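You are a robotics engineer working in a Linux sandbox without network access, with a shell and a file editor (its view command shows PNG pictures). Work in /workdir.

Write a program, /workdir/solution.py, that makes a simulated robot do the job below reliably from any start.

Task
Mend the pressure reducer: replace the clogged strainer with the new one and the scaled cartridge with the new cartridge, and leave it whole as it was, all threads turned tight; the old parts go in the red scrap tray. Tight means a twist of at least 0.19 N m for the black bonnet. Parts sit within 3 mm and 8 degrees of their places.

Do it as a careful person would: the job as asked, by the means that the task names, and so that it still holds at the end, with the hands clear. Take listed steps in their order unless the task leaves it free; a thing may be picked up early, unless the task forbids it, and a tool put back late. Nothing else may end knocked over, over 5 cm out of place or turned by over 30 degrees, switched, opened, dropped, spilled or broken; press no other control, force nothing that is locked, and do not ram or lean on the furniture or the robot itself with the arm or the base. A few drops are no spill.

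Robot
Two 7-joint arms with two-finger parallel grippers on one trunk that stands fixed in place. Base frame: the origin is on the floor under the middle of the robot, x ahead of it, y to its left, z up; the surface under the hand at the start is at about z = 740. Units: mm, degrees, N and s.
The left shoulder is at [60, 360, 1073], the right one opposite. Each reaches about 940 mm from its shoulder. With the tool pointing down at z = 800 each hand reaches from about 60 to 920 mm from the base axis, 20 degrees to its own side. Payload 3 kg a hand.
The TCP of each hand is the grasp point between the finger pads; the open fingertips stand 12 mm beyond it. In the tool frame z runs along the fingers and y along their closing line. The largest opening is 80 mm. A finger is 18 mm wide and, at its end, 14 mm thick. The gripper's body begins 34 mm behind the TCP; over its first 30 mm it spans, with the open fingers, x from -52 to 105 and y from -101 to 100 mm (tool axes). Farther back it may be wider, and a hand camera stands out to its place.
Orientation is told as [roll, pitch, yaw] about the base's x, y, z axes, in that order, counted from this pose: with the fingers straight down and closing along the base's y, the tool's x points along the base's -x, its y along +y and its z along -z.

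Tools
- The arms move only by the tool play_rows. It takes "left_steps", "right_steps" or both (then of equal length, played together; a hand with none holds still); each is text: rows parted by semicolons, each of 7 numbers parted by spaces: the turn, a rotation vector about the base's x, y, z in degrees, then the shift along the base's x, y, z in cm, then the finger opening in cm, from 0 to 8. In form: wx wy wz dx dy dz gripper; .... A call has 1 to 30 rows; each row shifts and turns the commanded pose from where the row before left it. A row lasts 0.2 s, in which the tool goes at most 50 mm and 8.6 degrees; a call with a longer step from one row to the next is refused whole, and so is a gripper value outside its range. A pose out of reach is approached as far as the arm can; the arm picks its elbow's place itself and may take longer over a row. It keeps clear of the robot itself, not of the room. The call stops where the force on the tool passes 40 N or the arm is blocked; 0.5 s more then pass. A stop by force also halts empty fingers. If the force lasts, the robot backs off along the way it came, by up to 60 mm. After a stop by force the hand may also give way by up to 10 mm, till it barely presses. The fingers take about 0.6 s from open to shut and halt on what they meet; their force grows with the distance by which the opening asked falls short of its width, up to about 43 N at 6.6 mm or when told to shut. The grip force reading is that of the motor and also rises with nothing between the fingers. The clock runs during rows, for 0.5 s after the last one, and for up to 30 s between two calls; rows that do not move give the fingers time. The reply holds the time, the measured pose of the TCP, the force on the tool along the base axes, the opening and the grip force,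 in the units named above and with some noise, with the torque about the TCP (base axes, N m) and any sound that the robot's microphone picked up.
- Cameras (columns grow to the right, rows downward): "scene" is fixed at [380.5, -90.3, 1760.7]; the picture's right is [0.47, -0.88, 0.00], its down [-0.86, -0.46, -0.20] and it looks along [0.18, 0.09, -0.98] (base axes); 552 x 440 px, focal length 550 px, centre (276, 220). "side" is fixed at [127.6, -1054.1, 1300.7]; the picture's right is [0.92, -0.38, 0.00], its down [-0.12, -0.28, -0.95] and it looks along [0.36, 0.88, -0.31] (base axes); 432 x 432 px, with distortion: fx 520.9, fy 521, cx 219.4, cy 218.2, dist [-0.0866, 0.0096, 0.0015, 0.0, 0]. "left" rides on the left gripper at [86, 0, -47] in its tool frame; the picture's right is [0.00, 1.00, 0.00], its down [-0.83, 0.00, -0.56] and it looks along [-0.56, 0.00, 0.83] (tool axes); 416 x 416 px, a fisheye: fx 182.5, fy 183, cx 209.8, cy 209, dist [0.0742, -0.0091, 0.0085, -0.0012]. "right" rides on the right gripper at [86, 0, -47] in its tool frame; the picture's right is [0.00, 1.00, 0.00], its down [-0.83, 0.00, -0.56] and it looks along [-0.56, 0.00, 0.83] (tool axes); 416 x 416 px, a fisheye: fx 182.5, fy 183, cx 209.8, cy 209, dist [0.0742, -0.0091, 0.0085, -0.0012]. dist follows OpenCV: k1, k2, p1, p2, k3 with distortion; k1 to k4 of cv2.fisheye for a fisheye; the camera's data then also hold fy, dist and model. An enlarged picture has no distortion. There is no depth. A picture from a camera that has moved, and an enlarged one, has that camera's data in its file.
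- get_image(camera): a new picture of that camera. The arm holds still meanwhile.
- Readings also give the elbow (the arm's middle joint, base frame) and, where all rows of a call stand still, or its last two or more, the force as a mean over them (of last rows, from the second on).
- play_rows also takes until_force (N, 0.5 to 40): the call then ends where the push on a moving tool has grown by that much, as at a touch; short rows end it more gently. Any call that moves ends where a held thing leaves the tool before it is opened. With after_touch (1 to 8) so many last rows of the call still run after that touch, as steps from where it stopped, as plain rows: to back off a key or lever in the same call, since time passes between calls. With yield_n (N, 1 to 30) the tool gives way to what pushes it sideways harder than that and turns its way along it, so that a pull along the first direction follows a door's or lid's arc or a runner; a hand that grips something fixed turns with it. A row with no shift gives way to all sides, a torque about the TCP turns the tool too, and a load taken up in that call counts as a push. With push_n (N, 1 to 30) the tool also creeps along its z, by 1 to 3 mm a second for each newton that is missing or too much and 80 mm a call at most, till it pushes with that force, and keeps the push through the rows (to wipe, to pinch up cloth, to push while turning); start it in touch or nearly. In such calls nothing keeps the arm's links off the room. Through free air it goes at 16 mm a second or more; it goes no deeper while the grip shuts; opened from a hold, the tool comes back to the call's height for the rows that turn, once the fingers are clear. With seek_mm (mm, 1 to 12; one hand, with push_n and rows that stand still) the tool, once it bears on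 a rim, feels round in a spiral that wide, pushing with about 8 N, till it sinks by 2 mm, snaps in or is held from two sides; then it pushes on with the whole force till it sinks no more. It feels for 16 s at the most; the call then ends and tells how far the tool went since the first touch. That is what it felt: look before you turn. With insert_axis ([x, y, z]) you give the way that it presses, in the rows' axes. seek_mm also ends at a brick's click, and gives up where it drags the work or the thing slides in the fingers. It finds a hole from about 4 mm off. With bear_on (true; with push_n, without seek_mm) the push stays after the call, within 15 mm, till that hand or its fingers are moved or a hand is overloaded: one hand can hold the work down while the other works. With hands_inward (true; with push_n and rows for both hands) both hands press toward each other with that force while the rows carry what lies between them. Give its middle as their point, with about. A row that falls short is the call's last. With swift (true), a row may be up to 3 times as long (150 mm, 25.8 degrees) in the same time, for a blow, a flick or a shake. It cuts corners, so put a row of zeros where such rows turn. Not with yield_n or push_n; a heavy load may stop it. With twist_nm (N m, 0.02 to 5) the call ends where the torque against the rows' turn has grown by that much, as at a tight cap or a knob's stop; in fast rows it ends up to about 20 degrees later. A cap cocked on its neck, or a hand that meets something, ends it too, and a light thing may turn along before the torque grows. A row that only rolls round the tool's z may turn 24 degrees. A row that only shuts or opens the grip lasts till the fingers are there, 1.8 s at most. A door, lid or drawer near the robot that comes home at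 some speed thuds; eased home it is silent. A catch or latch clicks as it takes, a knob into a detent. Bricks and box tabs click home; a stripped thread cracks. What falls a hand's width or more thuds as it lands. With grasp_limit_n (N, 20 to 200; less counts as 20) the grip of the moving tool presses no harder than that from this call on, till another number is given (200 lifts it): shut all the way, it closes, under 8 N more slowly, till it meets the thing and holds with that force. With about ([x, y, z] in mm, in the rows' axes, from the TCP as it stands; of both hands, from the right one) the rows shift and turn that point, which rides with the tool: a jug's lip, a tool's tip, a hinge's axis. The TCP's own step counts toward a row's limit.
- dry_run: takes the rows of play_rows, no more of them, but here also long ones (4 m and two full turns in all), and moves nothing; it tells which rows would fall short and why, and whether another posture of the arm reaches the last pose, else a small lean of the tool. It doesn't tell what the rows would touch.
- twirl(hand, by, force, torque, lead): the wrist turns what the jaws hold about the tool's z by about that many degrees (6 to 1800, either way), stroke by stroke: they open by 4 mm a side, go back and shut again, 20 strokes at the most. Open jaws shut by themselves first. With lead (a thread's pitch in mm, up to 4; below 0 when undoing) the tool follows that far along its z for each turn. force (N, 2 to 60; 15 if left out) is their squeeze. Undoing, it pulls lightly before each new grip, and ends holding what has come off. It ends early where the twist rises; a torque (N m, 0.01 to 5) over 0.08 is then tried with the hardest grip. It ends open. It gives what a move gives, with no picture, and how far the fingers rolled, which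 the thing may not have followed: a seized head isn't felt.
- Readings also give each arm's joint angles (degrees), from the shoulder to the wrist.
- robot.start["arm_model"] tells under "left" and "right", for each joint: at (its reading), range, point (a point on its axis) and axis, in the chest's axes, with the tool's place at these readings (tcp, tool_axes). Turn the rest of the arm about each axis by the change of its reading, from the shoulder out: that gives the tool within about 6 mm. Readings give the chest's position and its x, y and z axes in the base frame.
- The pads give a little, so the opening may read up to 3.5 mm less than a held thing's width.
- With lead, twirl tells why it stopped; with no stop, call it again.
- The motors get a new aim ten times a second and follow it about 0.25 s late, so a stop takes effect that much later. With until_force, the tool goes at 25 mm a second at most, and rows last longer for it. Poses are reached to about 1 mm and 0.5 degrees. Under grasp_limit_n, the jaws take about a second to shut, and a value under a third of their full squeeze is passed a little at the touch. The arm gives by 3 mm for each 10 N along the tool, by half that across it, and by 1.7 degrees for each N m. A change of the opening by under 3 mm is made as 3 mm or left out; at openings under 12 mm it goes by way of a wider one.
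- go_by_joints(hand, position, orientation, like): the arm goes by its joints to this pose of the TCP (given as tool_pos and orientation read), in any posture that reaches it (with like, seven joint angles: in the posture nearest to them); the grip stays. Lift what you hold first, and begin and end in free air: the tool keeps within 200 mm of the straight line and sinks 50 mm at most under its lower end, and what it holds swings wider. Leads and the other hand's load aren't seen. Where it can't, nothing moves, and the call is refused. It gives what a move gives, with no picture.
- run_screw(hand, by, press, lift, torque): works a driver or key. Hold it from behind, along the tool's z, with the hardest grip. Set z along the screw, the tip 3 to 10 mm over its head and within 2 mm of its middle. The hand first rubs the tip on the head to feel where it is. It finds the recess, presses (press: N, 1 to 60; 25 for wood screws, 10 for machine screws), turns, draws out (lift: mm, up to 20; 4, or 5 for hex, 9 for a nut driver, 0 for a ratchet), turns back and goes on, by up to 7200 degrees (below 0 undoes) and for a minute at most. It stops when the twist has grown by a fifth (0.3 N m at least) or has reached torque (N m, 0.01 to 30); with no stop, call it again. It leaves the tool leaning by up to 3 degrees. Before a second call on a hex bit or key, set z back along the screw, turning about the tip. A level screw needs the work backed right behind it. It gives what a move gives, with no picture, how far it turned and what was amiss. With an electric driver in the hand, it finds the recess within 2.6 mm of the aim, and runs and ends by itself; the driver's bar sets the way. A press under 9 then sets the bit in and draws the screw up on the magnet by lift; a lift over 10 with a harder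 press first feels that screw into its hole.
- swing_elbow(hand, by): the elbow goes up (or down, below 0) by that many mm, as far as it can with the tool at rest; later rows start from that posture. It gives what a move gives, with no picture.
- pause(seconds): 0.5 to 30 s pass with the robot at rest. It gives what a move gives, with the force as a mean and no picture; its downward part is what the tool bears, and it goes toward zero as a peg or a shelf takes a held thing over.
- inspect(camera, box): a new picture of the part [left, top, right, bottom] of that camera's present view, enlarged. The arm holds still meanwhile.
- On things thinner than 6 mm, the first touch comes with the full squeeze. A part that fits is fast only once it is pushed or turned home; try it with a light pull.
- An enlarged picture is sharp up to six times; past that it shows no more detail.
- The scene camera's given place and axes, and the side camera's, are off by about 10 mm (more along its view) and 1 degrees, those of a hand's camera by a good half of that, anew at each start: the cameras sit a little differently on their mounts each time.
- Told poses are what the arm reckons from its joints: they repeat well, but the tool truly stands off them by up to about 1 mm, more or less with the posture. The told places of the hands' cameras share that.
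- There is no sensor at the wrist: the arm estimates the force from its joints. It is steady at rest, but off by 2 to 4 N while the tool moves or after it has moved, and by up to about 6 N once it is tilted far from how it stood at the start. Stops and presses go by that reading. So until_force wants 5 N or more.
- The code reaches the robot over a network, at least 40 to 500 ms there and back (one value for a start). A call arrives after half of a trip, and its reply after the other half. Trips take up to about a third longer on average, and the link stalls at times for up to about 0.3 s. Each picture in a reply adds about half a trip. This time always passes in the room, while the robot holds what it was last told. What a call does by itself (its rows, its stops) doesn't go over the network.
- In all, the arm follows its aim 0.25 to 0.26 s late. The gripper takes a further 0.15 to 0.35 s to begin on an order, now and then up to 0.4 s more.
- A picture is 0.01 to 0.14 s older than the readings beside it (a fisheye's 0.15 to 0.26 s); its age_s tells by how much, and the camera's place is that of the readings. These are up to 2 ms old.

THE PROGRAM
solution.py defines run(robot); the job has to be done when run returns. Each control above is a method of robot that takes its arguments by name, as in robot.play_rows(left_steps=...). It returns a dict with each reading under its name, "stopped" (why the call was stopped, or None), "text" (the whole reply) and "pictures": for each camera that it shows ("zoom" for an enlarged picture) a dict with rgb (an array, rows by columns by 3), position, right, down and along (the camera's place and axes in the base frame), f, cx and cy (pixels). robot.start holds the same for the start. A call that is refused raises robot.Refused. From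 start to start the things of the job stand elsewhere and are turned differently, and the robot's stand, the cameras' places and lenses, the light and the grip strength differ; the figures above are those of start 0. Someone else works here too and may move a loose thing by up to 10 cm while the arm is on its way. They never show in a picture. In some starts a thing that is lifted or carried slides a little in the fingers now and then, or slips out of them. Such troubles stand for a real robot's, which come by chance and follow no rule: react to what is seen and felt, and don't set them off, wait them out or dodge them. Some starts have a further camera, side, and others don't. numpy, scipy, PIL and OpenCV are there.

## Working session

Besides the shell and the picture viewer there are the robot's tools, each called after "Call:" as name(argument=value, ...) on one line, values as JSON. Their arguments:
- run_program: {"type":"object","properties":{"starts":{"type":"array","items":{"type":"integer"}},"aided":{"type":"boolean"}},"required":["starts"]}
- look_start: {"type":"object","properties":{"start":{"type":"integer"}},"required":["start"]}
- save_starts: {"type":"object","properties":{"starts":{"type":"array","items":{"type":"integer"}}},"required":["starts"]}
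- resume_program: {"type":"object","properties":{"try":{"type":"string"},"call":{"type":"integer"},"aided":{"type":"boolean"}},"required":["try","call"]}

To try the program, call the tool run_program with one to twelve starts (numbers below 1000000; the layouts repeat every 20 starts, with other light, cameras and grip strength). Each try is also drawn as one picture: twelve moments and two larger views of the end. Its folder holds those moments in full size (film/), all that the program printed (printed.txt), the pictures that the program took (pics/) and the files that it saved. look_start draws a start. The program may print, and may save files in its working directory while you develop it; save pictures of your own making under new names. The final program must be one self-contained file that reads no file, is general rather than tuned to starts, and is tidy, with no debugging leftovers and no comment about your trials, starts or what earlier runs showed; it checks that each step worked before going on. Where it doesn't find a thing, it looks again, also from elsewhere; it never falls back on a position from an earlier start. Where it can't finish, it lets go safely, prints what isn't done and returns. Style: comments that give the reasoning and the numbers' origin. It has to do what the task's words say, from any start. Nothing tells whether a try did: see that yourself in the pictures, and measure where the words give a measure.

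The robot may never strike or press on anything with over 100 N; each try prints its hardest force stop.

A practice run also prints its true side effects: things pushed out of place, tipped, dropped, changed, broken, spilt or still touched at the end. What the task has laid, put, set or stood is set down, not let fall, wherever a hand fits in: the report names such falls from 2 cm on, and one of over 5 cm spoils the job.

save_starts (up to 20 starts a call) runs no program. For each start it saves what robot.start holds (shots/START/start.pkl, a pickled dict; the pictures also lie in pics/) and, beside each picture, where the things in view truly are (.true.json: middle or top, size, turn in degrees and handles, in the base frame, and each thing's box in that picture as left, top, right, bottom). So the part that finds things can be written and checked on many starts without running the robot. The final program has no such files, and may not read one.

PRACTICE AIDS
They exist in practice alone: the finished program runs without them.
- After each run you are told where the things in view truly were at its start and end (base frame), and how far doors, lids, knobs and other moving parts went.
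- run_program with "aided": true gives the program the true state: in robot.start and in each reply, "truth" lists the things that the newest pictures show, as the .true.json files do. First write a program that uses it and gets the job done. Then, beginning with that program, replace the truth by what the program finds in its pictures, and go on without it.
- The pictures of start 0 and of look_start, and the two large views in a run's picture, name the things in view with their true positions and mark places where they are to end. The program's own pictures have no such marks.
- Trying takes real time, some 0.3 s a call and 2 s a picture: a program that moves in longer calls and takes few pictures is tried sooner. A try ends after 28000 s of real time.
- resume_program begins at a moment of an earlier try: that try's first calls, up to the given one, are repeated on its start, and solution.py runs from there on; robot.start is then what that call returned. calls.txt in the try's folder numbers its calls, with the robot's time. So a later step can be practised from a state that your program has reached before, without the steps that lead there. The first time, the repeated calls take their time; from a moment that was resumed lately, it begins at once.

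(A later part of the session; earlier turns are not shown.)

```bash
cd /workdir/dev; sed -n 471,931p src/p2.py
```

```text
    def find_lost(self):
        while self.lost:
            name, last = next(iter(self.lost.items()))
            if not self.find(name, self.bench.top & ~ndimage.binary_dilation(self.bench.clutter, disc(2))):
                if name == self.fallen or not (self.in_valve(last) or self.in_tray(last)):
                    raise GiveUp(f'the {name} is nowhere to be seen')
                self.things[name] = self.lost.pop(name)   # it has gone nowhere else, so it is hidden there
            if name == self.fallen:
                # In its fall it may have knocked the top part off the valve.
                self.fallen = None
                stack = [other for other in self.things if other in PARTS and other not in self.loose()]
                if stack and name not in stack:
                    self.recheck(max(stack, key=lambda other: self.things[other].skin(61)[:, 2].max()))

    def find_tray(self):
        bench = self.bench
        for view in self.views(bench.tray.centre if bench.tray else bench.centre):
            if tray := fit_tray(view, bench.ground, self.others('tray')):
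                bench.tray = tray
                return
        raise GiveUp('the scrap tray is nowhere to be seen')

    def find_bonnet(self):
        """From 340 mm up, above all that stands on the bench, over the middle and then to the sides."""
        arm, part = self.arm, PARTS['bonnet']
        ground = lattice(np.arange(300, 850, 4), np.arange(-500, 500, 4), [NOMINAL_BENCH + part.seat])
        for x, y in ((620, -30), (560, 130), (560, -200), (700, -100)):
            arm.go([x, y * arm.mirror, NOMINAL_BENCH + 340], [0, 0, 0], step=35)
            wide = self.wide()
            for guess in suggestions(wide, part, ground, [UP], 3) if arm.mat is not None else []:
                view = self.zoom(guess)
                body, score = fit(view, guess, [], frame(unit(guess.centre - view.eye)) @ np.diag([14, 14, 40]), 1)
                if score > SURE:
                    return view, body
        raise GiveUp('the pressure reducer is nowhere to be seen')

    def find_valve(self):
        """Gives the point of the bench under the valve. Seeing the bonnet from many sides tells that,
        and how the camera truly sits."""
        arm, (view, bonnet) = self.arm, self.find_bonnet()
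        sightings = [(view, bonnet.centre)]
        # Turns tell the camera's place across the tool, leans along it. The last number is the distance.
        for roll, yaw, away in ((0, 0, 190), (0, -50, 130), (30, 0, 130), (-30, 0, 130), (0, 0, 85),
                                (0, 60, 110), (0, 120, 110), (0, 180, 110)):
            angles = arm.mirror * np.array([roll, 0, yaw])
            with contextlib.suppress(OutOfReach):
                arm.go(bonnet.centre - away * attitude(angles)[:, 2], angles)
            view = self.zoom(bonnet)
            seen, score = fit(view, bonnet, [], np.diag([12, 12, 12]), 1)
            if score > SURE:
                sightings.append((view, seen.centre))
                arm.mount, centre = calibrate(sightings)
                bonnet = Body.about(BONNET, centre, UP)
        if len(sightings) < 7:
            raise GiveUp('the camera could not be calibrated')
        arm.go([*arm.aim[:2], NOMINAL_BENCH + 300], [0, 0, 0])
        return bonnet.foot - UP * PARTS['bonnet'].seat

    def choose(self, poses, room, shape):
        """The best pose that is clear and in reach, or None. A short turn of the wrist counts a little."""
        now = self.arm.aim_angles[2]
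        poses = [Pose(pos, angles, cost + 0.02 * abs(angles[2] - now) + 0.01 * abs(angles[2])) for pos, angles, cost in poses]
        for _, pose in itertools.islice(ranked(poses, room, shape), 60):
            if self.arm.reaches(pose.pos, pose.angles, max(pose.pos[2] + 60, self.free_height())):
                return pose
        return None

    def feel_bench(self):
        """The camera tells heights to 2 mm, and the fingertips have no more than that to spare. So they
        touch the mat. Gives its level."""
        arm, bench = self.arm, self.bench
        arm.opening = 20
        poses = [Pose(spot + 22 * UP, np.array([0, 0, yaw]), cost) for spot, cost in bench.spots([arm]) for yaw in (0, 90)]
        if pose := self.choose(poses, self.room(), hand_shape(arm.opening) + 8 * UP):
            self.travel(pose.pos, pose.angles)
            touched = arm.go(pose.pos - 16 * UP, step=1, until_force=6)
            arm.go(arm.pos - 3 * UP, step=1)   # the stop lets the hand ease off; this presses with 9 N at most
            level = arm.pos[2] - 12
            arm.go(pose.pos)
            if touched and abs(level - bench.level) < 4.5:
                return level
        return bench.level   # something was under the fingers, so the camera's word has to do

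    def survey(self):
        """Maps the bench. Nothing is taken apart unless all that the job needs is at hand."""
        left, right, centres, views = self.left, self.right, {}, []
        for self.arm, other in ((left, right), (right, left)):
            other.go(other.rest, [0, 0, 0], step=35)
            centres[self.arm] = centre = self.find_valve()
        for vantage in reversed(VANTAGES[:4]):
            right.go(centre + vantage, step=30)
            views.append(self.wide())
        self.bench = bench = Bench(centre, views)
        self.things = {name: self.seated(name) for name in PARTS if name not in NEW}
        self.things['valve'] = Body(VALVE, centre + UP * VALVE_FOOT)
        self.things['pipes'] = Body.about(PIPES, centre + UP * PIPES_HEIGHT, direction(90, bench.pipe_heading))
        self.find_tray()
        bench.clutter &= within(bench.ground, *bench.tray, TRAY_HALF) < -14
        for name in NEW:
            self.lost[name] = Body(PARTS[name].solid, centre)
            if not self.find(name, bench.top):
                raise GiveUp(f'the {name} is nowhere to be seen')
            bench.explain(self.things[name])
        self.take_arm_for(centre)
        # All heights, and both cameras, are corrected by what the fingers feel.
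        level = self.feel_bench()
        for arm, seen in centres.items():
            arm.mount[:3] += UP * (level - seen[2]) @ arm.last_wide.told
        rise = UP * (level - bench.level)
        bench.centre, bench.ground = centre + rise, bench.ground + rise
        bench.tray = Tray(bench.tray.centre + rise, bench.tray.heading)
        self.things = {name: body.carried(np.eye(3), rise) for name, body in self.things.items()}


# -------------------------------------------------------------------------------------------- job

# The steps in the leaflet's order.
TAKE_OFF = [('take off', name) for name in ('bonnet', 'spring plate', 'spring', 'slip ring')]
SCRAP = [('scrap', name) for name in OLD]
REBUILD = [('fit', name) for name in (*NEW, 'slip ring', 'spring', 'spring plate', 'bonnet')] + [('tighten', 'bonnet')]


class Job(Scene):
    def __init__(self, robot):
        super().__init__(robot)
        self.emptied, self.tight = False, False
        self.fit_grip = False   # whether the right hand took the held part upright, by its hold

    # Planning

    def room_for(self, body, without=None):
        """The room without the body itself, and without the valve if it stands in that."""
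        stacked = body.upright and self.in_valve(body)
        return self.bench.room([other for other in self.things.values() if other is not body and other is not without
                                and not (stacked and self.in_valve(other))])

    def placings(self, point):
        """Poses that stand the held part on that point, as nearly upright as the bench lets the gripper
        lean. A lean under 2 degrees is mere noise."""
        lean, floor = lean_of(self.in_hand.axis), self.bench.level - point[2]
        for pitch in np.linspace(lean if abs(lean) > 2 else 0, 0, 40):
            rot = attitude([0, pitch, 0])
            body = self.in_hand.carried(rot, 0)
            rise = max(body.solid.rest(body.axis) - body.centre[2], floor + 0.2 - (hand_shape(0)[len(GRIPPER):] @ rot[2]).min())
            if rise + (GRIPPER @ rot[2]).min() > floor + 2:
                break
        offset = [-body.foot[0], -body.foot[1], rise]
        return [Pose(point + turn([0, 0, yaw]) @ offset, np.array([0, pitch, yaw]), 0) for yaw in self.arm.mirror * YAWS]

    def setting_shape(self):
        """The hand as it lets go, with its part; all 1 mm up, since the part is meant to touch."""
        return self.shape(opening_for(self.held)) - UP

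    def elbow_room(self, extra):
        """How well the hand gets at all the loose parts and into the tray, with extra bodies standing about."""
        wanted = {**self.loose(), **extra}
        wanted.update({name: Body(PARTS[name].solid, end) for name, end in zip(OLD, self.bench.tray_ends()) if name not in wanted})
        bodies = {*self.things.values(), *wanted.values()}
        merits = [next(ranked(grasps(name, body), self.bench.room(bodies - {body}), hand_shape(opening_for(name))), [-100])[0]
                  for name, body in wanted.items()]
        return np.minimum(merits, 11).sum()

    def parking_place(self):
        """A point of the mat, and a pose for it, that leave the hand room at this part and the others."""
        bench, shape = self.bench, self.setting_shape()
        room, ample = self.room(), self.elbow_room({}) + 10.9
        at_centre = self.placings(bench.centre)
        places = []
        for spot, cost in bench.spots([self.arm, self.right]):
            poses = [Pose(pos + spot - bench.centre, angles, cost) for pos, angles, _ in at_centre]
            if room.clearance(Body(self.in_hand.solid, spot + UP).skin(61)) > 8:
                places += [(merit, spot, pose) for merit, pose in itertools.islice(ranked(poses, room, shape), 1)]
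        places.sort(key=lambda place: -place[0])
        rated = []
        for _, spot, pose in places[:100]:
            left = self.elbow_room({self.held: self.in_hand.carried(attitude(pose.angles), pose.pos)})
            rated.append((left, spot))
            if left >= ample:
                if chosen := self.choose(self.placings(spot), room, shape):
                    return spot, chosen
        for _, spot in sorted(rated, key=lambda place: -place[0])[:10]:
            if chosen := self.choose(self.placings(spot), room, shape):
                return spot, chosen
        raise GiveUp(f'there is no room for the {self.held} on the mat')

    # Handling

    def hover(self, body, pos):
        """Over a grasp, with the fingertips 13 mm above the part and the camera far enough to see it whole."""
        return pos + UP * max(45, body.skin(61)[:, 2].max() + 25 - pos[2])

    def grasp(self, name, skew=0, without=None):
        body, opening = self.things[name], opening_for(name, skew)
        if opening > 80 or skew and not 12 <= body.tilt < 168:
            return None
        return self.choose(grasps(name, body, self.arm.mirror, skew), self.room_for(body, without), hand_shape(opening))

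    def plan_pick(self, name):
        """What to take, at which skew and pose. If the hand has no room at the part, a loose one in
        the way goes first. Failing that it is taken end on or askew, just to get it into the open."""
        for skew in (0, 90, 25, 65):
            if pose := self.grasp(name, skew):
                return name, skew, pose
            for other, neighbour in self.loose().items():
                if other != name and self.grasp(name, skew, neighbour) and (pose := self.grasp(other)):
                    return other, 0, pose
        raise GiveUp(f'there is no room for the hand at the {name}')

    def pick(self, name):
        self.take_arm_for(self.things[name].centre)
        name, skew, pose = self.plan_pick(name)
        arm, body = self.arm, self.things[name]
        arm.opening = opening_for(name, skew)
        self.travel(self.hover(body, pose.pos), pose.angles)
        self.glance()
        if not self.measure(name, tilt=3 if body.upright else 6):
            self.lose(name)
            raise Trouble('it is not where it was')
        body = self.things[name]
        alike = [other for other in grasps(name, body, arm.mirror, skew) if np.linalg.norm(other.angles - pose.angles) < 8]
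        if not (pose := next(ranked(alike, self.room_for(body), hand_shape(arm.opening)), [0, None])[1]):
            raise Trouble('it needs another grasp')
        arm.go([*pose.pos[:2], arm.aim[2]], pose.angles)
        if arm.go(pose.pos, step=4, until_force=8):
            if arm.pos[2] > pose.pos[2] + 2.5:
                self.lose(name)
                raise Trouble('the fingers met something')
            arm.go(arm.pos + 1.2 * UP, pose.angles)
        x, y, z = ((body.skin(1) - pose.pos) @ attitude(pose.angles)).T
        self.width = 2 * abs(y[(abs(x) < 9) & (abs(z - PAD) < 9)]).max(initial=0)
        arm.grip(0)
        self.held, self.fit_grip = name, self.things.pop(name).upright and arm is self.right
        if skew and arm.gap > 8:
            # The jaws may have turned it.
            self.width, (body, _) = arm.gap + 1.5, identify(self.zoom(body), body, self.others(name))
        self.in_hand = body.carried(arm.rot.T, -arm.pos @ arm.rot)
        if name in REVERSIBLE and self.in_hand.axis[2] > 0:
            self.in_hand = self.in_hand.reversed()
        if not self.gripping():
            raise Trouble('the fingers missed it')

    def bring_over(self, pose):
        """Carries the held part over that pose, to 12 mm above all that is under it there."""
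        skin = self.in_hand.carried(attitude(pose.angles), pose.pos).skin(23)
        self.travel(pose.pos + UP * (max(0, self.room().rise(skin)[1]) + 12), pose.angles)

    def lower(self, point):
        """Lowers the held part onto that point until it touches. Gives how far short it ended."""
        arm = self.arm
        self.measure_held()
        pos, angles, _ = min(self.placings(point), key=lambda pose: abs(pose.angles[2] - arm.aim_angles[2]))
        pos = pos + arm.aim - arm.pos
        arm.go([*pos[:2], arm.aim[2] - 5], angles, step=4)
        # At 7.5 mm a second the stop comes within 2 mm, or 6 N, of the touch.
        arm.go(pos - 1.5 * UP, step=1.5, until_force=6)
        return self.height_over(point)

    def height_over(self, point):
        body = self.measure_held()
        return body.centre[2] - body.solid.rest(body.axis) - point[2]

    def release(self):
        """Takes the load off, lets go, rises, and looks how the part stands."""
        arm, name, body = self.arm, self.held, self.carried()
        arm.go([*arm.aim[:2], max(arm.aim[2], arm.pos[2]) + 0.4])
        arm.grip(min(80, max(opening_for(name), arm.gap + 2 * SPARE)))
        self.held, self.things[name] = None, Body(body.solid, body.foot) if body.tilt < 25 else body
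        arm.rise(self.hover(body, arm.aim)[2])
        if not self.measure(name, (7, 7, 7), 6):
            self.lose(name)

    def park(self):
        spot, pose = self.parking_place()
        self.bring_over(pose)
        self.glance()
        if self.lower(spot) > 6:
            self.bench.clutter |= np.linalg.norm(self.bench.ground - spot, axis=-1) < 15
            raise Trouble('it met something on the way down')
        self.release()

    def scrap(self):
        bench = self.bench
        # If the other part lies in the way, this one is laid on top of it.
        for over, end in itertools.product((0, 20, 40), bench.tray_ends()):
            if pose := self.choose(self.placings(end + UP * over), self.room(), self.setting_shape()):
                break
        else:
            raise GiveUp(f'there is no room for the {self.held} in the tray')
        self.bring_over(pose._replace(pos=pose.pos + UP * TRAY_HEIGHT))
        before = bench.tray_ends()
        self.find_tray()
        if max(min(math.dist(end, old) for old in before) for end in bench.tray_ends()) > 5:
            raise Trouble('the tray has been moved')
        self.glance()
        self.bring_over(pose)
        if self.lower(end) > over + 15:
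            raise Trouble('it met something on the way down')
        self.release()

    def fit(self):
        """Sets the held part in its seat; the bonnet on its thread."""
        name, arm = self.held, self.arm
        part, target = PARTS[name], self.seated(name, THREAD_LENGTH * (name == 'bonnet'))
        if pose := self.choose(self.placings(target.foot), self.room_for(target), hand_shape(opening_for(name))):
            self.bring_over(pose)
            # What guides it is seen from the same posture as the part, so the arm's own error drops out.
            self.measure(part.onto, (3, 3, 3), 1)
            guide = self.things[part.onto]
            seat = np.array([*(guide.foot + guide.axis * guide.solid.height)[:2], target.foot[2]])
            short = self.lower(seat)
            if short > part.doubt:
                arm.play([[0] * 6] * 5, push_n=5, seek_mm=2.5, insert_axis=[0, 0, -1])
                short = self.height_over(seat)
            if short <= part.doubt:
                self.release()
                return
        print(f'{name}: it does not go home as it is held')
        self.park()

    def on_thread(self, body):
        return self.in_valve(body) and body.tilt < 5 and body.foot[2] < self.seated('bonnet', THREAD_LENGTH + 2.5).foot[2]

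    def regrip(self, yaw, opening, **options):
        arm = self.arm
        arm.grip(self.width + 12)
        arm.go(angles=[0, 0, arm.aim_angles[2]])
        arm.go(angles=[0, 0, yaw], swing=22)
        arm.grip(opening, **options)

    def stroke(self, yaw, **options):
        """Turns the bonnet, following its thread."""
        arm = self.arm
        return arm.go(arm.aim + UP * THREAD_PITCH * (yaw - arm.aim_angles[2]) / 360, [0, 0, yaw], **options)

    def unscrew(self):
        """Turns the bonnet out as far as its height asks for; a light pull then tells that it is free."""
        arm = self.arm
        loose = self.seated('bonnet', THREAD_LENGTH).foot[2]
        for _ in range(3):
            goal = arm.aim[2] + max(loose - self.measure_held().foot[2], 0) + 0.4
            while arm.aim[2] < goal:
                self.regrip(YAWS[0], 0)
                self.stroke(YAWS[-1], swing=15)
            pos, angles = arm.aim, arm.aim_angles
            if not arm.go(pos + 10 * UP, step=2, until_force=10):
                return
            arm.go(pos, angles)
        raise GiveUp('the bonnet does not come off')

    def take_off(self):
        if self.held == 'bonnet' and self.on_thread(self.carried()):
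            self.unscrew()
        self.park()

    def tighten(self):
        """Turns the bonnet home. Under a squeeze of 28 N the pads slip at 0.6 N m and so spare the thread."""
        arm = self.arm
        for _ in range(14):
            self.regrip(140, 0, grasp_limit_n=28)
            if self.stroke(-40, swing=12, twist_nm=0.3):
                # The twist is reckoned from the joints, so it is compared with that of the open hand.
                self.regrip(96, self.width + 12)
                arm.go(angles=[0, 0, 90], swing=3)
                idle = arm.torque[2]
                arm.grip(0)
                twists = []
                for yaw in range(84, 47, -6):
                    arm.go(angles=[0, 0, yaw], swing=3)
                    twists.append(arm.torque[2] - idle)
                if np.median(twists) > 0.25 and self.measure_held().foot[2] < self.seated('bonnet', 1.5).foot[2]:
                    self.tight = True
                    self.release()
                    return
        raise GiveUp('the bonnet does not turn tight')

    # The whole

    def is_done(self, verb, name):
        """Whether the part was last seen as that step leaves it."""
        body = self.things.get(name)
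        if body is None:
            return False
        if verb == 'take off':
            return body.upright and not self.in_valve(body)
        if verb == 'scrap':
            return self.in_tray(body)
        if name == 'bonnet':
            return self.on_thread(body) and (self.tight or verb == 'fit')
        off = body.foot - self.seated(name).foot
        return abs(off[2]) < PARTS[name].doubt and np.linalg.norm(off[:2]) < 4 and body.tilt < 7

    def undone(self):
        steps = SCRAP + REBUILD if self.emptied else TAKE_OFF + SCRAP
        return [step for step in steps if not self.is_done(*step)] + ([] if self.emptied else REBUILD)

    def recover(self):
        """After a trouble: opens fingers that hold nothing or can't lift it, and rises."""
        arm = self.arm
        arm.read(self.robot.pause(seconds=2))
        if self.held and (not self.gripping() or self.held == 'bonnet' and self.on_thread(self.carried())):
            self.lost[self.held], self.fallen, self.held = self.carried(), self.held, None
        if not self.held:
            arm.grip(min(80, max(arm.opening, arm.gap + 20)))
        arm.rise(arm.aim[2] + 30, step=8)

    def work_through(self, steps):
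        """Works on the first step that isn't done, or has come undone, till all are; with 20 goes to spare."""
        doing = {'take off': self.take_off, 'scrap': self.scrap, 'fit': self.fit, 'tighten': self.tighten}
        troubled = False
        for _ in range(len(steps) + 21):
            try:
                if troubled:
                    troubled = False
                    self.recover()
                self.find_lost()
                verb, name = next((step for step in steps if not self.is_done(*step)), (None, None))
                if verb is None:
                    return
                if not self.held:
                    self.pick(name)
                # A part that lay, or was only in the way, is first stood on the mat.
                doing[verb]() if self.held == name and self.fit_grip else self.park()
                self.doubted.clear()
            except Trouble as trouble:
                print(f'Trouble: {trouble}')
                troubled = True
        raise GiveUp('it keeps going wrong')

    def mend(self):
        self.survey()
        self.work_through(TAKE_OFF + SCRAP)
        self.emptied = True
        self.work_through(REBUILD)
        for name in OLD:
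            self.recheck(name)
        self.work_through(SCRAP)

    def withdraw(self):
        """Sets down what the hand still holds, on the mat or else right where it is, and lifts the hand clear."""
        arm = self.arm
        with contextlib.suppress(Trouble, GiveUp):
            if self.held and self.gripping() and not (self.held == 'bonnet' and self.on_thread(self.carried())):
                self.park()
        with contextlib.suppress(Trouble):
            if self.held:
                if self.gripping():
                    arm.go([*arm.aim[:2], self.bench.level + 12], step=2, until_force=6)
                arm.grip(opening_for(self.held))
        with contextlib.suppress(Trouble):
            arm.rise(NOMINAL_BENCH + 300)


def run(robot):
    job = Job(robot)
    try:
        job.mend()
        print('Done.')
    except (GiveUp, Trouble, robot.Refused) as reason:
        print(f'Stopped: {reason}. Not done:', ', '.join(f'{verb} the {name}' for verb, name in job.undone()))
    job.withdraw()
```

```bash
cd /workdir/dev; cat src/dbg.py src/x3.py summ.py; ls /workdir/runs | tail -20
```

```text
# ---- development only
import pickle, builtins, time, traceback
np.set_printoptions(suppress=True)
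_log = open('log.txt', 'w')
_data = []
_truth = {}
_state = {}
TN = {'bonnet': 'black bonnet', 'spring': 'red valve spring', 'spring plate': 'brass spring plate', 'slip ring': 'yellow slip ring',
      'old cartridge': 'scaled cartridge', 'old strainer': 'clogged strainer', 'new strainer': 'new strainer', 'new cartridge': 'new cartridge'}
def log(*a):
    builtins.print('%6.1f' % _state.get('t', 0), *[np.round(x, 1) if isinstance(x, np.ndarray) else round(x, 2) if isinstance(x, float) else x for x in a], file=_log, flush=True)
def print(*a):
    log('PRINT', *a); builtins.print(*a)
class Spy:
    def __init__(s, robot):
        s._r = robot; s.start = robot.start; s.Refused = robot.Refused; s.note(robot.start)
    def note(s, r):
        _state['t'] = r.get('time', _state.get('t', 0))
        for t in r.get('truth', []) or []: _truth[t['name']] = t
    def __getattr__(s, k):
        f = getattr(s._r, k)
        def call(**kw):
            r = f(**kw); s.note(r)
            if k in ('play_rows', 'pause'):
                extra = [e for e in r['text'].split('chest axes')[1].split('\n')[1:] if 'stops so far' not in e]
                sd = _state['job'].arm.side
                if extra: log('     >>', r[sd + '_tool_pos'], r[sd + '_orientation'], r[sd + '_finger_gap'], r[sd + '_wrist_force'], [e[:110] for e in extra])
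            if k == 'dry_run' and 'every row' not in r['text']: log('     dry', r['text'][:200])
            return r
        return call
def _wrap(cls, name, after=None, before=None):
    f = getattr(cls, name)
    def g(self, *a, **k):
        if before: before(self, *a, **k)
        t0 = time.process_time()
        r = f(self, *a, **k)
        _state['cpu'] = time.process_time() - t0
        if after: after(self, r, *a, **k)
        return r
    setattr(cls, name, g)
def _keep(job, view, pic):
    p = dict(pic); p['rgb'] = cv2.imencode('.png', p['rgb'])[1]
    a = job.arm
    _data.append(dict(tag=_state.get('tag', ''), t=_state.get('t'), pic=p, pos=a.pos.copy(), rot=a.rot.copy(), gap=float(a.gap), truth=dict(_truth), mount=a.mount.copy(), mat=a.mat, side=a.side,
                      things={n: (b.foot, b.axis) for n, b in job.things.items()}, held=job.held, carried=(job.carried().foot, job.carried().axis) if job.held else None, fits=[]))
    view.index = len(_data) - 1
_wrap(Scene, 'view', _keep)
_fit = fit
def fit(view, guess, others, span, tilt=0.01):
    b, sc = _fit(view, guess, others, span, tilt)
    if not hasattr(view, 'index'): return b, sc
    n = [k for k, p in PARTS.items() if p.solid is guess.solid] or ['valve']
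    t = _truth.get(TN.get(n[0]))
    if _state.get('quiet'): return b, sc
    return _note(view, guess, b, sc, 'fit')
_identify = identify
def identify(view, guess, others):
    _state['quiet'] = True
    try: b, sc = _identify(view, guess, others)
    finally: _state['quiet'] = False
    return _note(view, guess, b, sc, 'idn')
def _note(view, guess, b, sc, what):
    n = [k for k, p in PARTS.items() if p.solid is guess.solid] or ['valve']
    t = _truth.get(TN.get(n[0]))
    log('    %s #%d' % (what, view.index), n[0], 'sc', float(sc), 'foot', b.foot, 'tilt', round(b.tilt, 1), *(('hd', round(math.degrees(math.atan2(b.axis[1], b.axis[0])))) if b.tilt > 12 else ()), 'shift', b.centre - guess.centre,
        *(('err', b.centre - t['centre'], t['tilt']) if t else ()))
    _data[view.index]['fits'].append((n[0], guess.foot, guess.axis, b.foot, b.axis, sc))
    return b, sc
for _n in ('pick', 'find', 'park', 'scrap', 'fit', 'feel_bench', 'tighten', 'unscrew', 'release', 'recover', 'lower', 'find_tray', 'confirm', 'recheck'):
    def _b(job, *a, _n=_n):
        _state['tag'] = '%s %s' % ('find' if _n == 'confirm' else _n, a[0] if a and isinstance(a[0], str) else job.held); log(_state['tag'].upper() if _n in ('pick', 'find', 'recover') else '  confirm' if _n == 'confirm' else '  ' + _state['tag'], job.arm.side[0], job.arm.pos, job.arm.angles, float(job.arm.gap))
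    _wrap(Job, _n, before=_b)
_wrap(Job, 'parking_place', lambda job, r: log('  spot', r[0] - job.bench.centre, r[1].angles, 'cpu', _state['cpu']))
_wrap(Job, 'find', lambda job, r, n, reg: log('  found', r, 'cpu', _state['cpu']))
_wrap(Job, 'find_tray', lambda job, r: log('  tray', job.bench.tray.centre, float(job.bench.tray.heading % 180), *((_truth['scrap']['top'], (_truth['scrap']['yaw'] + 90) % 180) if 'scrap' in _truth else ())))
_wrap(Job, 'survey', lambda job, r: log('SURVEY', job.bench.centre, 'mount', np.round(job.right.mount, 2).tolist(), np.round(job.left.mount, 2).tolist(), 'pipes', job.bench.pipe_heading))
_wrap(Job, 'lower', lambda job, r, *a: log('  short by', float(r)))
_wrap(Job, 'choose', lambda job, r, poses, room, shape: r and log('    chose', r.pos, r.angles, 'cost', float(r.cost), 'clear', room.clearance(r.pos + shape @ attitude(r.angles).T)))
_wrap(Job, 'plan_pick', lambda job, r, n: (r[0] != n or r[1]) and log('  PLAN', r[0], 'skew', r[1]))
_wrap(Arm, 'go', lambda arm, r, *a, **k: log('      twist', float(arm.torque[2])) if k.get('swing') == 3 else None)
_run = run
_Job = Job
def Job(robot):
    _state['job'] = _Job(robot); return _state['job']
def run(robot):
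    try:
        _run(Spy(robot))
    except Exception:
        log(traceback.format_exc()); builtins.print(traceback.format_exc()[-600:])
    finally:
        j = _state['job']
        pickle.dump(_data, open('data.pkl', 'wb'))
        if j.bench: pickle.dump(dict(centre=j.bench.centre, bare=j.bench.mat & ~j.bench.clutter, heights=j.bench.room(j.things.values()).grown[..., 0]), open('bench.pkl', 'wb'))
        for n, t in TN.items():
            if t in _truth: log('END', n, _truth[t]['centre'], _truth[t]['tilt'])

# lets held parts fall now and then, behind the program's back, to practise the recovery
_Spy = Spy
class Spy(_Spy):
    def __init__(s, robot):
        _Spy.__init__(s, robot)
        s.rng = np.random.default_rng(int(abs(robot.start['right_tool_pos'][0]) * 10) + SEED); s.count = 0
    def __getattr__(s, k):
        f = _Spy.__getattr__(s, k)
        if k != 'play_rows': return f
        def call(**kw):
            job = _state['job']; key = job.arm.side + '_steps'
            rows = [r.split() for r in kw[key].split(';')] if key in kw else []
            if job.held and len(kw) == 1 and len(rows) > 5 and _state['tag'].split()[0] in ('park', 'fit', 'scrap') and s.count < MOST and s.rng.random() < RATE:
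                n = int(s.rng.integers(2, len(rows) - 1)); s.count += 1
                f(**{key: '; '.join(' '.join(r) for r in rows[:n])})
                f(**{key: '0 0 0 0 0 0 %.2f' % min(8, job.width / 10 + 1.6)})
                r = dict(f(**{key: '0 0 0 0 0 0 %s' % rows[0][6]}))
                log('SLIP!', job.held, r[job.arm.side + '_tool_pos'])
                r['stopped'] = 'the held thing left the tool'
                return r
            return f(**kw)
        return call
SEED, RATE, MOST = 1, 0.1, 3
import sys,glob,re,os
import numpy as np
for r in sorted(glob.glob('/workdir/runs/%s_*'%sys.argv[1]),key=lambda r:int(r.split('start')[1])):
    L=open(r+'/log.txt').read().split('\n')
    out=[]
    for l in L:
        if 'PRINT' in l or 'SLIP!' in l: out.append(l.split()[0]+' '+l.split(None,2)[2][:90])
        elif 'found False' in l or 'Traceback' in l or 'Error' in l: out.append(l.strip()[:100])
        elif 'heard' in l: out.append(l.split()[0]+' '+re.search("heard[^']*",l).group(0))
    print(os.path.basename(r),'|'.join(out))
021_start17
021_start3
021_start5
021_start7
021_start9
022_start17
023_start1
023_start11
023_start13
023_start4
023_start6
023_start8
024_start1
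024_start10
024_start11
024_start13
024_start2
024_start5
024_start7
024_start9
```

Call:
run_program(starts=[2,5,9,1,6,12,14,18], aided=true)

```text
start 2: the program ran to its end; ended at 1147 s after 649 calls; force stops 0; side effects: none; picture: runs/025_start2/film.png
truly, at the start (base frame, mm): new strainer middle [450.0, -10.0, 759.0], turned 8.0 degrees; new cartridge middle [617.0, -148.0, 769.0], turned 52.0 degrees; black bonnet middle [535.0, -35.0, 857.0], turned -90.0 degrees; scrap top [464.0, 152.0, 744.0], turned -99.0 degrees; red scrap tray middle [464.0, 152.0, 754.0], turned -99.0 degrees; bright copper tee middle [447.0, 286.0, 749.0], turned 175.0 degrees; red-handled ball valve middle [504.0, 349.0, 765.0], turned -84.0 degrees; long cut tube middle [592.0, 260.0, 754.0], turned 0.0 degrees
truly, at the end (base frame, mm): new strainer middle [535.0, -35.0, 803.0], turned 6.0 degrees; new cartridge middle [536.0, -35.0, 818.0], turned 52.0 degrees; yellow slip ring middle [536.0, -35.0, 833.0], turned 17.0 degrees; red valve spring middle [537.0, -35.0, 852.0], turned -179.0 degrees; brass spring plate middle [536.0, -35.0, 876.0], turned 105.0 degrees; black bonnet middle [535.0, -35.0, 857.0], turned 93.0 degrees; clogged strainer middle [489.0, 149.0, 763.0], turned 22.0 degrees; scaled cartridge middle [445.0, 156.0, 773.0], turned -90.0 degrees; scrap top [465.0, 152.0, 744.0], turned -99.0 degrees; red scrap tray middle [465.0, 152.0, 754.0], turned -99.0 degrees; bright copper tee middle [447.0, 286.0, 749.0], turned 175.0 degrees; long cut tube middle [592.0, 260.0, 754.0], turned 0.0 degrees; red-handled ball valve middle [504.0, 349.0, 765.0], turned -84.0 degrees; long cut tube middle [640.0, 260.0, 754.0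], turned 0.0 degrees; long cut tube middle [688.0, 260.0, 754.0], turned 0.0 degrees; bright end cap middle [452.0, 395.0, 747.0], turned 90.0 degrees
Trouble: the held thing left the tool
Trouble: it is not where it was
Trouble: the held thing left the tool
Trouble: the held thing left the tool
Trouble: it needs another grasp
Done.

start 5: the program ran to its end; ended at 1127 s after 598 calls; force stops 0; side effects: none; picture: runs/025_start5/film.png
truly, at the start (base frame, mm): new strainer middle [583.0, -110.0, 759.0], turned 55.0 degrees; new cartridge middle [654.0, -17.0, 769.0], turned 164.0 degrees; black bonnet middle [485.0, -35.0, 857.0], turned -90.0 degrees; scrap top [554.0, 120.0, 744.0], turned -108.0 degrees; long cut tube middle [542.0, 260.0, 754.0], turned 0.0 degrees; red scrap tray middle [554.0, 120.0, 754.0], turned -108.0 degrees; long cut tube middle [590.0, 260.0, 754.0], turned 0.0 degrees; long cut tube middle [638.0, 260.0, 754.0], turned 0.0 degrees; red-handled ball valve middle [454.0, 349.0, 765.0], turned -84.0 degrees; bright copper tee middle [397.0, 286.0, 749.0], turned 175.0 degrees
truly, at the end (base frame, mm): new strainer middle [485.0, -35.0, 803.0], turned 67.0 degrees; new cartridge middle [484.0, -36.0, 818.0], turned 101.0 degrees; black bonnet middle [485.0, -35.0, 857.0], turned 48.0 degrees; clogged strainer middle [530.0, 127.0, 763.0], turned -105.0 degrees; scaled cartridge middle [577.0, 111.0, 773.0], turned -90.0 degrees; scrap top [554.0, 120.0, 744.0], turned -108.0 degrees; red scrap tray middle [554.0, 120.0, 754.0], turned -108.0 degrees; long cut tube middle [542.0, 260.0, 754.0], turned 0.0 degrees; long cut tube middle [590.0, 260.0, 754.0], turned 0.0 degrees; long cut tube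 middle [638.0, 260.0, 754.0], turned 0.0 degrees; bright copper tee middle [397.0, 286.0, 749.0], turned 175.0 degrees; red-handled ball valve middle [454.0, 349.0, 765.0], turned -84.0 degrees; blue-handled ball valve middle [434.0, 562.0, 765.0], turned -98.0 degrees; bright end cap middle [400.0, 505.0, 747.0], turned 90.0 degrees; bright end cap middle [394.0, 450.0, 747.0], turned 90.0 degrees; pressure reducer leaflet middle [850.0, -23.0, 873.0], turned -101.0 degrees
Trouble: the held thing left the tool
Trouble: the held thing left the tool
Trouble: the held thing left the tool
Done.

start 9: the program ran to its end; ended at 257 s after 149 calls; force stops 0; side effects: none; picture: runs/025_start9/film.png
truly, at the start (base frame, mm): new strainer middle [586.0, 120.0, 759.0], turned -27.0 degrees; new cartridge middle [369.0, -102.0, 769.0], turned 83.0 degrees; black bonnet middle [485.0, 65.0, 857.0], turned -90.0 degrees; scrap top [482.0, 239.0, 744.0], turned -97.0 degrees; long cut tube middle [542.0, 360.0, 754.0], turned 0.0 degrees; long cut tube middle [590.0, 360.0, 754.0], turned 0.0 degrees; long cut tube middle [638.0, 360.0, 754.0], turned 0.0 degrees; red-handled ball valve middle [454.0, 449.0, 765.0], turned -84.0 degrees; red scrap tray middle [482.0, 239.0, 754.0], turned -97.0 degrees; bright copper tee middle [397.0, 386.0, 749.0], turned 175.0 degrees; pressure reducer leaflet middle [759.0, 46.0, 873.0], turned -95.0 degrees
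truly, at the end (base frame, mm): new strainer middle [578.0, 160.0, 757.0], turned -62.0 degrees; new cartridge middle [369.0, -102.0, 769.0], turned 83.0 degrees; yellow slip ring middle [485.0, 65.0, 833.0], turned -90.0 degrees; red valve spring middle [485.0, 65.0, 852.0], turned -90.0 degrees; brass spring plate middle [485.0, 65.0, 876.0], turned -90.0 degrees; black bonnet middle [544.0, 68.0, 762.0], turned -170.0 degrees; clogged strainer middle [485.0, 65.0, 803.0], turned -90.0 degrees; scaled cartridge middle [485.0, 65.0, 818.0], turned -90.0 degrees; scrap top [482.0, 239.0, 744.0], turned -97.0 degrees; red scrap tray middle [482.0, 239.0, 754.0], turned -97.0 degrees; pressure reducer leaflet middle [759.0, 46.0, 873.0], turned -95.0 degrees; red-handled ball valve middle [454.0, 449.0, 765.0], turned -84.0 degrees; bright end cap middle [402.0, 495.0, 747.0], turned 90.0 degrees; bright end cap middle [394.0, 550.0, 747.0], turned 90.0 degrees; bright copper tee middle [397.0, 386.0, 749.0], turned 175.0 degrees; bright copper elbow middle [467.0, 556.0, 749.0], turned 155.0 degrees
Trouble: stopped in row 7 (right hand): the held thing left the tool
Stopped: there is no room for the hand at the bonnet. Not done: take off the bonnet, take off the spring plate, take off the spring, take off the slip ring, scrap the old cartridge, scrap the old strainer, fit the new strainer, fit the new cartridge, fit the slip ring, fit the spring, fit the spring plate, fit the bonnet, tighten the bonnet

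start 1: the program ran to its end; ended at 1162 s after 633 calls; force stops 0; side effects: none; picture: runs/025_start1/film.png
truly, at the start (base frame, mm): new strainer middle [481.0, -183.0, 759.0], turned 10.0 degrees; new cartridge middle [585.0, -136.0, 769.0], turned -48.0 degrees; black bonnet middle [485.0, -35.0, 857.0], turned -90.0 degrees; scrap top [421.0, 160.0, 744.0], turned -109.0 degrees; long cut tube middle [542.0, 260.0, 754.0], turned 0.0 degrees; red scrap tray middle [421.0, 160.0, 754.0], turned -109.0 degrees; long cut tube middle [590.0, 260.0, 754.0], turned 0.0 degrees; long cut tube middle [638.0, 260.0, 754.0], turned 0.0 degrees; red-handled ball valve middle [454.0, 349.0, 765.0], turned -84.0 degrees
truly, at the end (base frame, mm): new strainer middle [486.0, -35.0, 803.0], turned 9.0 degrees; new cartridge middle [486.0, -35.0, 818.0], turned -48.0 degrees; black bonnet middle [485.0, -35.0, 857.0], turned 92.0 degrees; clogged strainer middle [446.0, 150.0, 763.0], turned -90.0 degrees; scaled cartridge middle [401.0, 167.0, 773.0], turned -90.0 degrees; scrap top [421.0, 160.0, 744.0], turned -109.0 degrees; red scrap tray middle [421.0, 160.0, 754.0], turned -109.0 degrees; long cut tube middle [542.0, 260.0, 754.0], turned 0.0 degrees; bright copper tee middle [397.0, 286.0, 749.0], turned 175.0 degrees; long cut tube middle [590.0, 260.0, 754.0], turned 0.0 degrees; red-handled ball valve middle [454.0, 349.0, 765.0], turned -84.0 degrees; long cut tube middle [638.0, 260.0, 754.0], turned 0.0 degrees; bright end cap middle [402.0, 395.0, 747.0], turned 90.0 degrees; blue-handled ball valve middle [434.0, 562.0, 765.0], turned -98.0 degrees; bright end cap middle [400.0, 505.0, 747.0], turned 90.0 degrees; bright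 end cap middle [394.0, 450.0, 747.0], turned 90.0 degrees
Trouble: the held thing left the tool
Trouble: the spring may have been moved
Trouble: the held thing left the tool
Trouble: it needs another grasp
Trouble: it needs another grasp
Trouble: the held thing left the tool
Done.

start 6: the program ran to its end; ended at 684 s after 417 calls; force stops 0; side effects: pv strainer on the floor; pv ring on the floor; picture: runs/025_start6/film.png
truly, at the start (base frame, mm): new strainer middle [457.0, -44.0, 759.0], turned 60.0 degrees; new cartridge middle [646.0, -158.0, 769.0], turned -4.0 degrees; black bonnet middle [585.0, 15.0, 857.0], turned -90.0 degrees; scrap top [534.0, 195.0, 744.0], turned -101.0 degrees; long cut tube middle [642.0, 310.0, 754.0], turned 0.0 degrees; long cut tube middle [690.0, 310.0, 754.0], turned 0.0 degrees; red scrap tray middle [534.0, 195.0, 754.0], turned -101.0 degrees; long cut tube middle [738.0, 310.0, 754.0], turned 0.0 degrees; red-handled ball valve middle [554.0, 399.0, 765.0], turned -84.0 degrees; bright copper tee middle [497.0, 336.0, 749.0], turned 175.0 degrees; bright end cap middle [502.0, 445.0, 747.0], turned 90.0 degrees; bright copper elbow middle [568.0, 506.0, 749.0], turned 155.0 degrees; pressure reducer leaflet middle [863.0, -13.0, 873.0], turned -89.0 degrees
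truly, at the end (base frame, mm): new strainer middle [276.0, 84.0, 17.0], turned -97.0 degrees; new cartridge middle [588.0, 16.0, 809.0], turned -2.0 degrees; yellow slip ring middle [274.0, 44.0, 4.0], turned -145.0 degrees; red valve spring middle [717.0, -123.0, 760.0], turned -142.0 degrees; brass spring plate middle [553.0, -113.0, 751.0], turned 148.0 degrees; black bonnet middle [682.0, -49.0, 791.0], turned -116.0 degrees; clogged strainer middle [556.0, 189.0, 763.0], turned 180.0 degrees; scaled cartridge middle [512.0, 200.0, 773.0], turned -90.0 degrees; scrap top [534.0, 195.0, 744.0], turned -101.0 degrees; red-handled ball valve middle [554.0, 399.0, 765.0], turned -84.0 degrees; long cut tube middle [642.0, 310.0, 754.0], turned 0.0 degrees; long cut tube middle [690.0, 310.0, 754.0], turned 0.0 degrees; long cut tube middle [738.0, 310.0, 754.0], turned 0.0 degrees; bright copper elbow middle [568.0, 506.0, 749.0], turned 155.0 degrees; bright end cap middle [502.0, 445.0, 747.0], turned 90.0 degrees; bright copper tee middle [497.0, 336.0, 749.0], turned 175.0 degrees
Trouble: stopped in row 18 (right hand): the held thing left the tool
Trouble: the held thing left the tool
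Trouble: it is not where it was
Trouble: it is not where it was
slip ring: it does not go home as it is held
Trouble: the hand met something on the way down
slip ring: it does not go home as it is held
Trouble: the hand met something on the way down
Stopped: there is no room for the hand at the slip ring. Not done: fit the slip ring, fit the spring, fit the spring plate, fit the bonnet, tighten the bonnet

start 12: the program ran to its end; ended at 820 s after 521 calls; force stops 0; side effects: none; picture: runs/025_start12/film.png
truly, at the start (base frame, mm): new strainer middle [717.0, -67.0, 759.0], turned 91.0 degrees; new cartridge middle [469.0, -162.0, 769.0], turned -175.0 degrees; black bonnet middle [535.0, -85.0, 857.0], turned -90.0 degrees; scrap top [507.0, 86.0, 744.0], turned -77.0 degrees; red-handled ball valve middle [504.0, 299.0, 765.0], turned -84.0 degrees; long cut tube middle [592.0, 210.0, 754.0], turned 0.0 degrees; bright copper tee middle [447.0, 236.0, 749.0], turned 175.0 degrees; long cut tube middle [640.0, 210.0, 754.0], turned 0.0 degrees; red scrap tray middle [507.0, 86.0, 754.0], turned -77.0 degrees; bright end cap middle [452.0, 345.0, 747.0], turned 90.0 degrees; long cut tube middle [688.0, 210.0, 754.0], turned 0.0 degrees
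truly, at the end (base frame, mm): new strainer middle [535.0, -84.0, 803.0], turned 92.0 degrees; new cartridge middle [536.0, -84.0, 818.0], turned -175.0 degrees; black bonnet middle [535.0, -85.0, 857.0], turned 94.0 degrees; clogged strainer middle [483.0, 81.0, 763.0], turned -59.0 degrees; scaled cartridge middle [530.0, 92.0, 773.0], turned -90.0 degrees; scrap top [507.0, 86.0, 744.0], turned -77.0 degrees; red scrap tray middle [507.0, 86.0, 754.0], turned -77.0 degrees; bright copper tee middle [447.0, 236.0, 749.0], turned 175.0 degrees; long cut tube middle [592.0, 210.0, 754.0], turned 0.0 degrees; long cut tube middle [640.0, 210.0, 754.0], turned 0.0 degrees; red-handled ball valve middle [504.0, 299.0, 765.0], turned -84.0 degrees; long cut tube middle [688.0, 210.0, 754.0], turned 0.0 degrees; bright end cap middle [452.0, 345.0, 747.0], turned 90.0 degrees; blue-handled ball valve middle [484.0, 512.0, 765.0], turned -98.0 degrees; bright end cap middle [450.0, 455.0, 747.0], turned 90.0 degrees; bright end cap middle [444.0, 400.0, 747.0], turned 90.0 degrees
Trouble: the held thing left the tool
Trouble: the held thing left the tool
Done.

start 14: the program ran to its end; ended at 1006 s after 574 calls; force stops 0; side effects: none; picture: runs/025_start14/film.png
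truly, at the start (base frame, mm): new strainer middle [595.0, -87.0, 759.0], turned -55.0 degrees; new cartridge middle [465.0, -176.0, 769.0], turned -95.0 degrees; black bonnet middle [485.0, -35.0, 857.0], turned -90.0 degrees; scrap top [438.0, 158.0, 744.0], turned -116.0 degrees; long cut tube middle [542.0, 260.0, 754.0], turned 0.0 degrees; red-handled ball valve middle [454.0, 349.0, 765.0], turned -84.0 degrees; long cut tube middle [590.0, 260.0, 754.0], turned 0.0 degrees; pressure reducer leaflet middle [795.0, -53.0, 873.0], turned -93.0 degrees
truly, at the end (base frame, mm): new strainer middle [485.0, -34.0, 803.0], turned -55.0 degrees; new cartridge middle [486.0, -35.0, 818.0], turned -95.0 degrees; black bonnet middle [485.0, -35.0, 857.0], turned 93.0 degrees; clogged strainer middle [458.0, 147.0, 763.0], turned -89.0 degrees; scaled cartridge middle [417.0, 167.0, 773.0], turned -90.0 degrees; scrap top [438.0, 158.0, 744.0], turned -116.0 degrees; red scrap tray middle [438.0, 158.0, 754.0], turned -116.0 degrees; long cut tube middle [542.0, 260.0, 754.0], turned 0.0 degrees; bright copper tee middle [397.0, 286.0, 749.0], turned 175.0 degrees; long cut tube middle [590.0, 260.0, 754.0], turned 0.0 degrees; red-handled ball valve middle [454.0, 349.0, 765.0], turned -84.0 degrees; long cut tube middle [638.0, 260.0, 754.0], turned 0.0 degrees; bright end cap middle [402.0, 395.0, 747.0], turned 90.0 degrees; blue-handled ball valve middle [434.0, 562.0, 765.0], turned -98.0 degrees; bright end cap middle [400.0, 505.0, 747.0], turned 90.0 degrees; bright end cap middle [394.0, 450.0, 747.0], turned 90.0 degrees
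Trouble: the tray has been moved
Trouble: the held thing left the tool
Trouble: the held thing left the tool
Trouble: the held thing left the tool
Done.

start 18: the program ran to its end; ended at 112 s after 72 calls; force stops 1, the hardest at 40 N; side effects: none; picture: runs/025_start18/film.png
truly, at the start (base frame, mm): new strainer middle [431.0, -142.0, 759.0], turned 62.0 degrees; new cartridge middle [391.0, 61.0, 769.0], turned 160.0 degrees; black bonnet middle [485.0, 15.0, 857.0], turned -90.0 degrees; scrap top [471.0, 188.0, 744.0], turned -78.0 degrees; long cut tube middle [542.0, 310.0, 754.0], turned 0.0 degrees; long cut tube middle [590.0, 310.0, 754.0], turned 0.0 degrees; red scrap tray middle [471.0, 188.0, 754.0], turned -78.0 degrees; long cut tube middle [638.0, 310.0, 754.0], turned 0.0 degrees; red-handled ball valve middle [454.0, 399.0, 765.0], turned -84.0 degrees; bright copper tee middle [397.0, 336.0, 749.0], turned 175.0 degrees
truly, at the end (base frame, mm): new strainer middle [431.0, -142.0, 759.0], turned 62.0 degrees; new cartridge middle [391.0, 61.0, 769.0], turned 160.0 degrees; black bonnet middle [485.0, 15.0, 857.0], turned -90.0 degrees; scrap top [471.0, 188.0, 744.0], turned -78.0 degrees; red scrap tray middle [471.0, 188.0, 754.0], turned -78.0 degrees; red-handled ball valve middle [454.0, 399.0, 765.0], turned -84.0 degrees; bright end cap middle [394.0, 500.0, 747.0], turned 90.0 degrees; bright end cap middle [402.0, 445.0, 747.0], turned 90.0 degrees; bright end cap middle [400.0, 555.0, 747.0], turned 90.0 degrees; blue-handled ball valve middle [434.0, 612.0, 765.0], turned -98.0 degrees; bright copper elbow middle [468.0, 506.0, 749.0], turned 155.0 degrees; long cut tube middle [542.0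, 310.0, 754.0], turned 0.0 degrees; long cut tube middle [590.0, 310.0, 754.0], turned 0.0 degrees; bright copper tee middle [397.0, 336.0, 749.0], turned 175.0 degrees; medium cut tube middle [508.0, 672.0, 778.0], turned 90.0 degrees; long cut tube middle [638.0, 310.0, 754.0], turned 0.0 degrees
Stopped: stopped in row 5 (right hand): the force on the tool passed its limit at 40 N (the readings are from after the stop). Not done: take off the bonnet, take off the spring plate, take off the spring, take off the slip ring, scrap the old cartridge, scrap the old strainer, fit the new strainer, fit the new cartridge, fit the slip ring, fit the spring, fit the spring plate, fit the bonnet, tighten the bonnet
```

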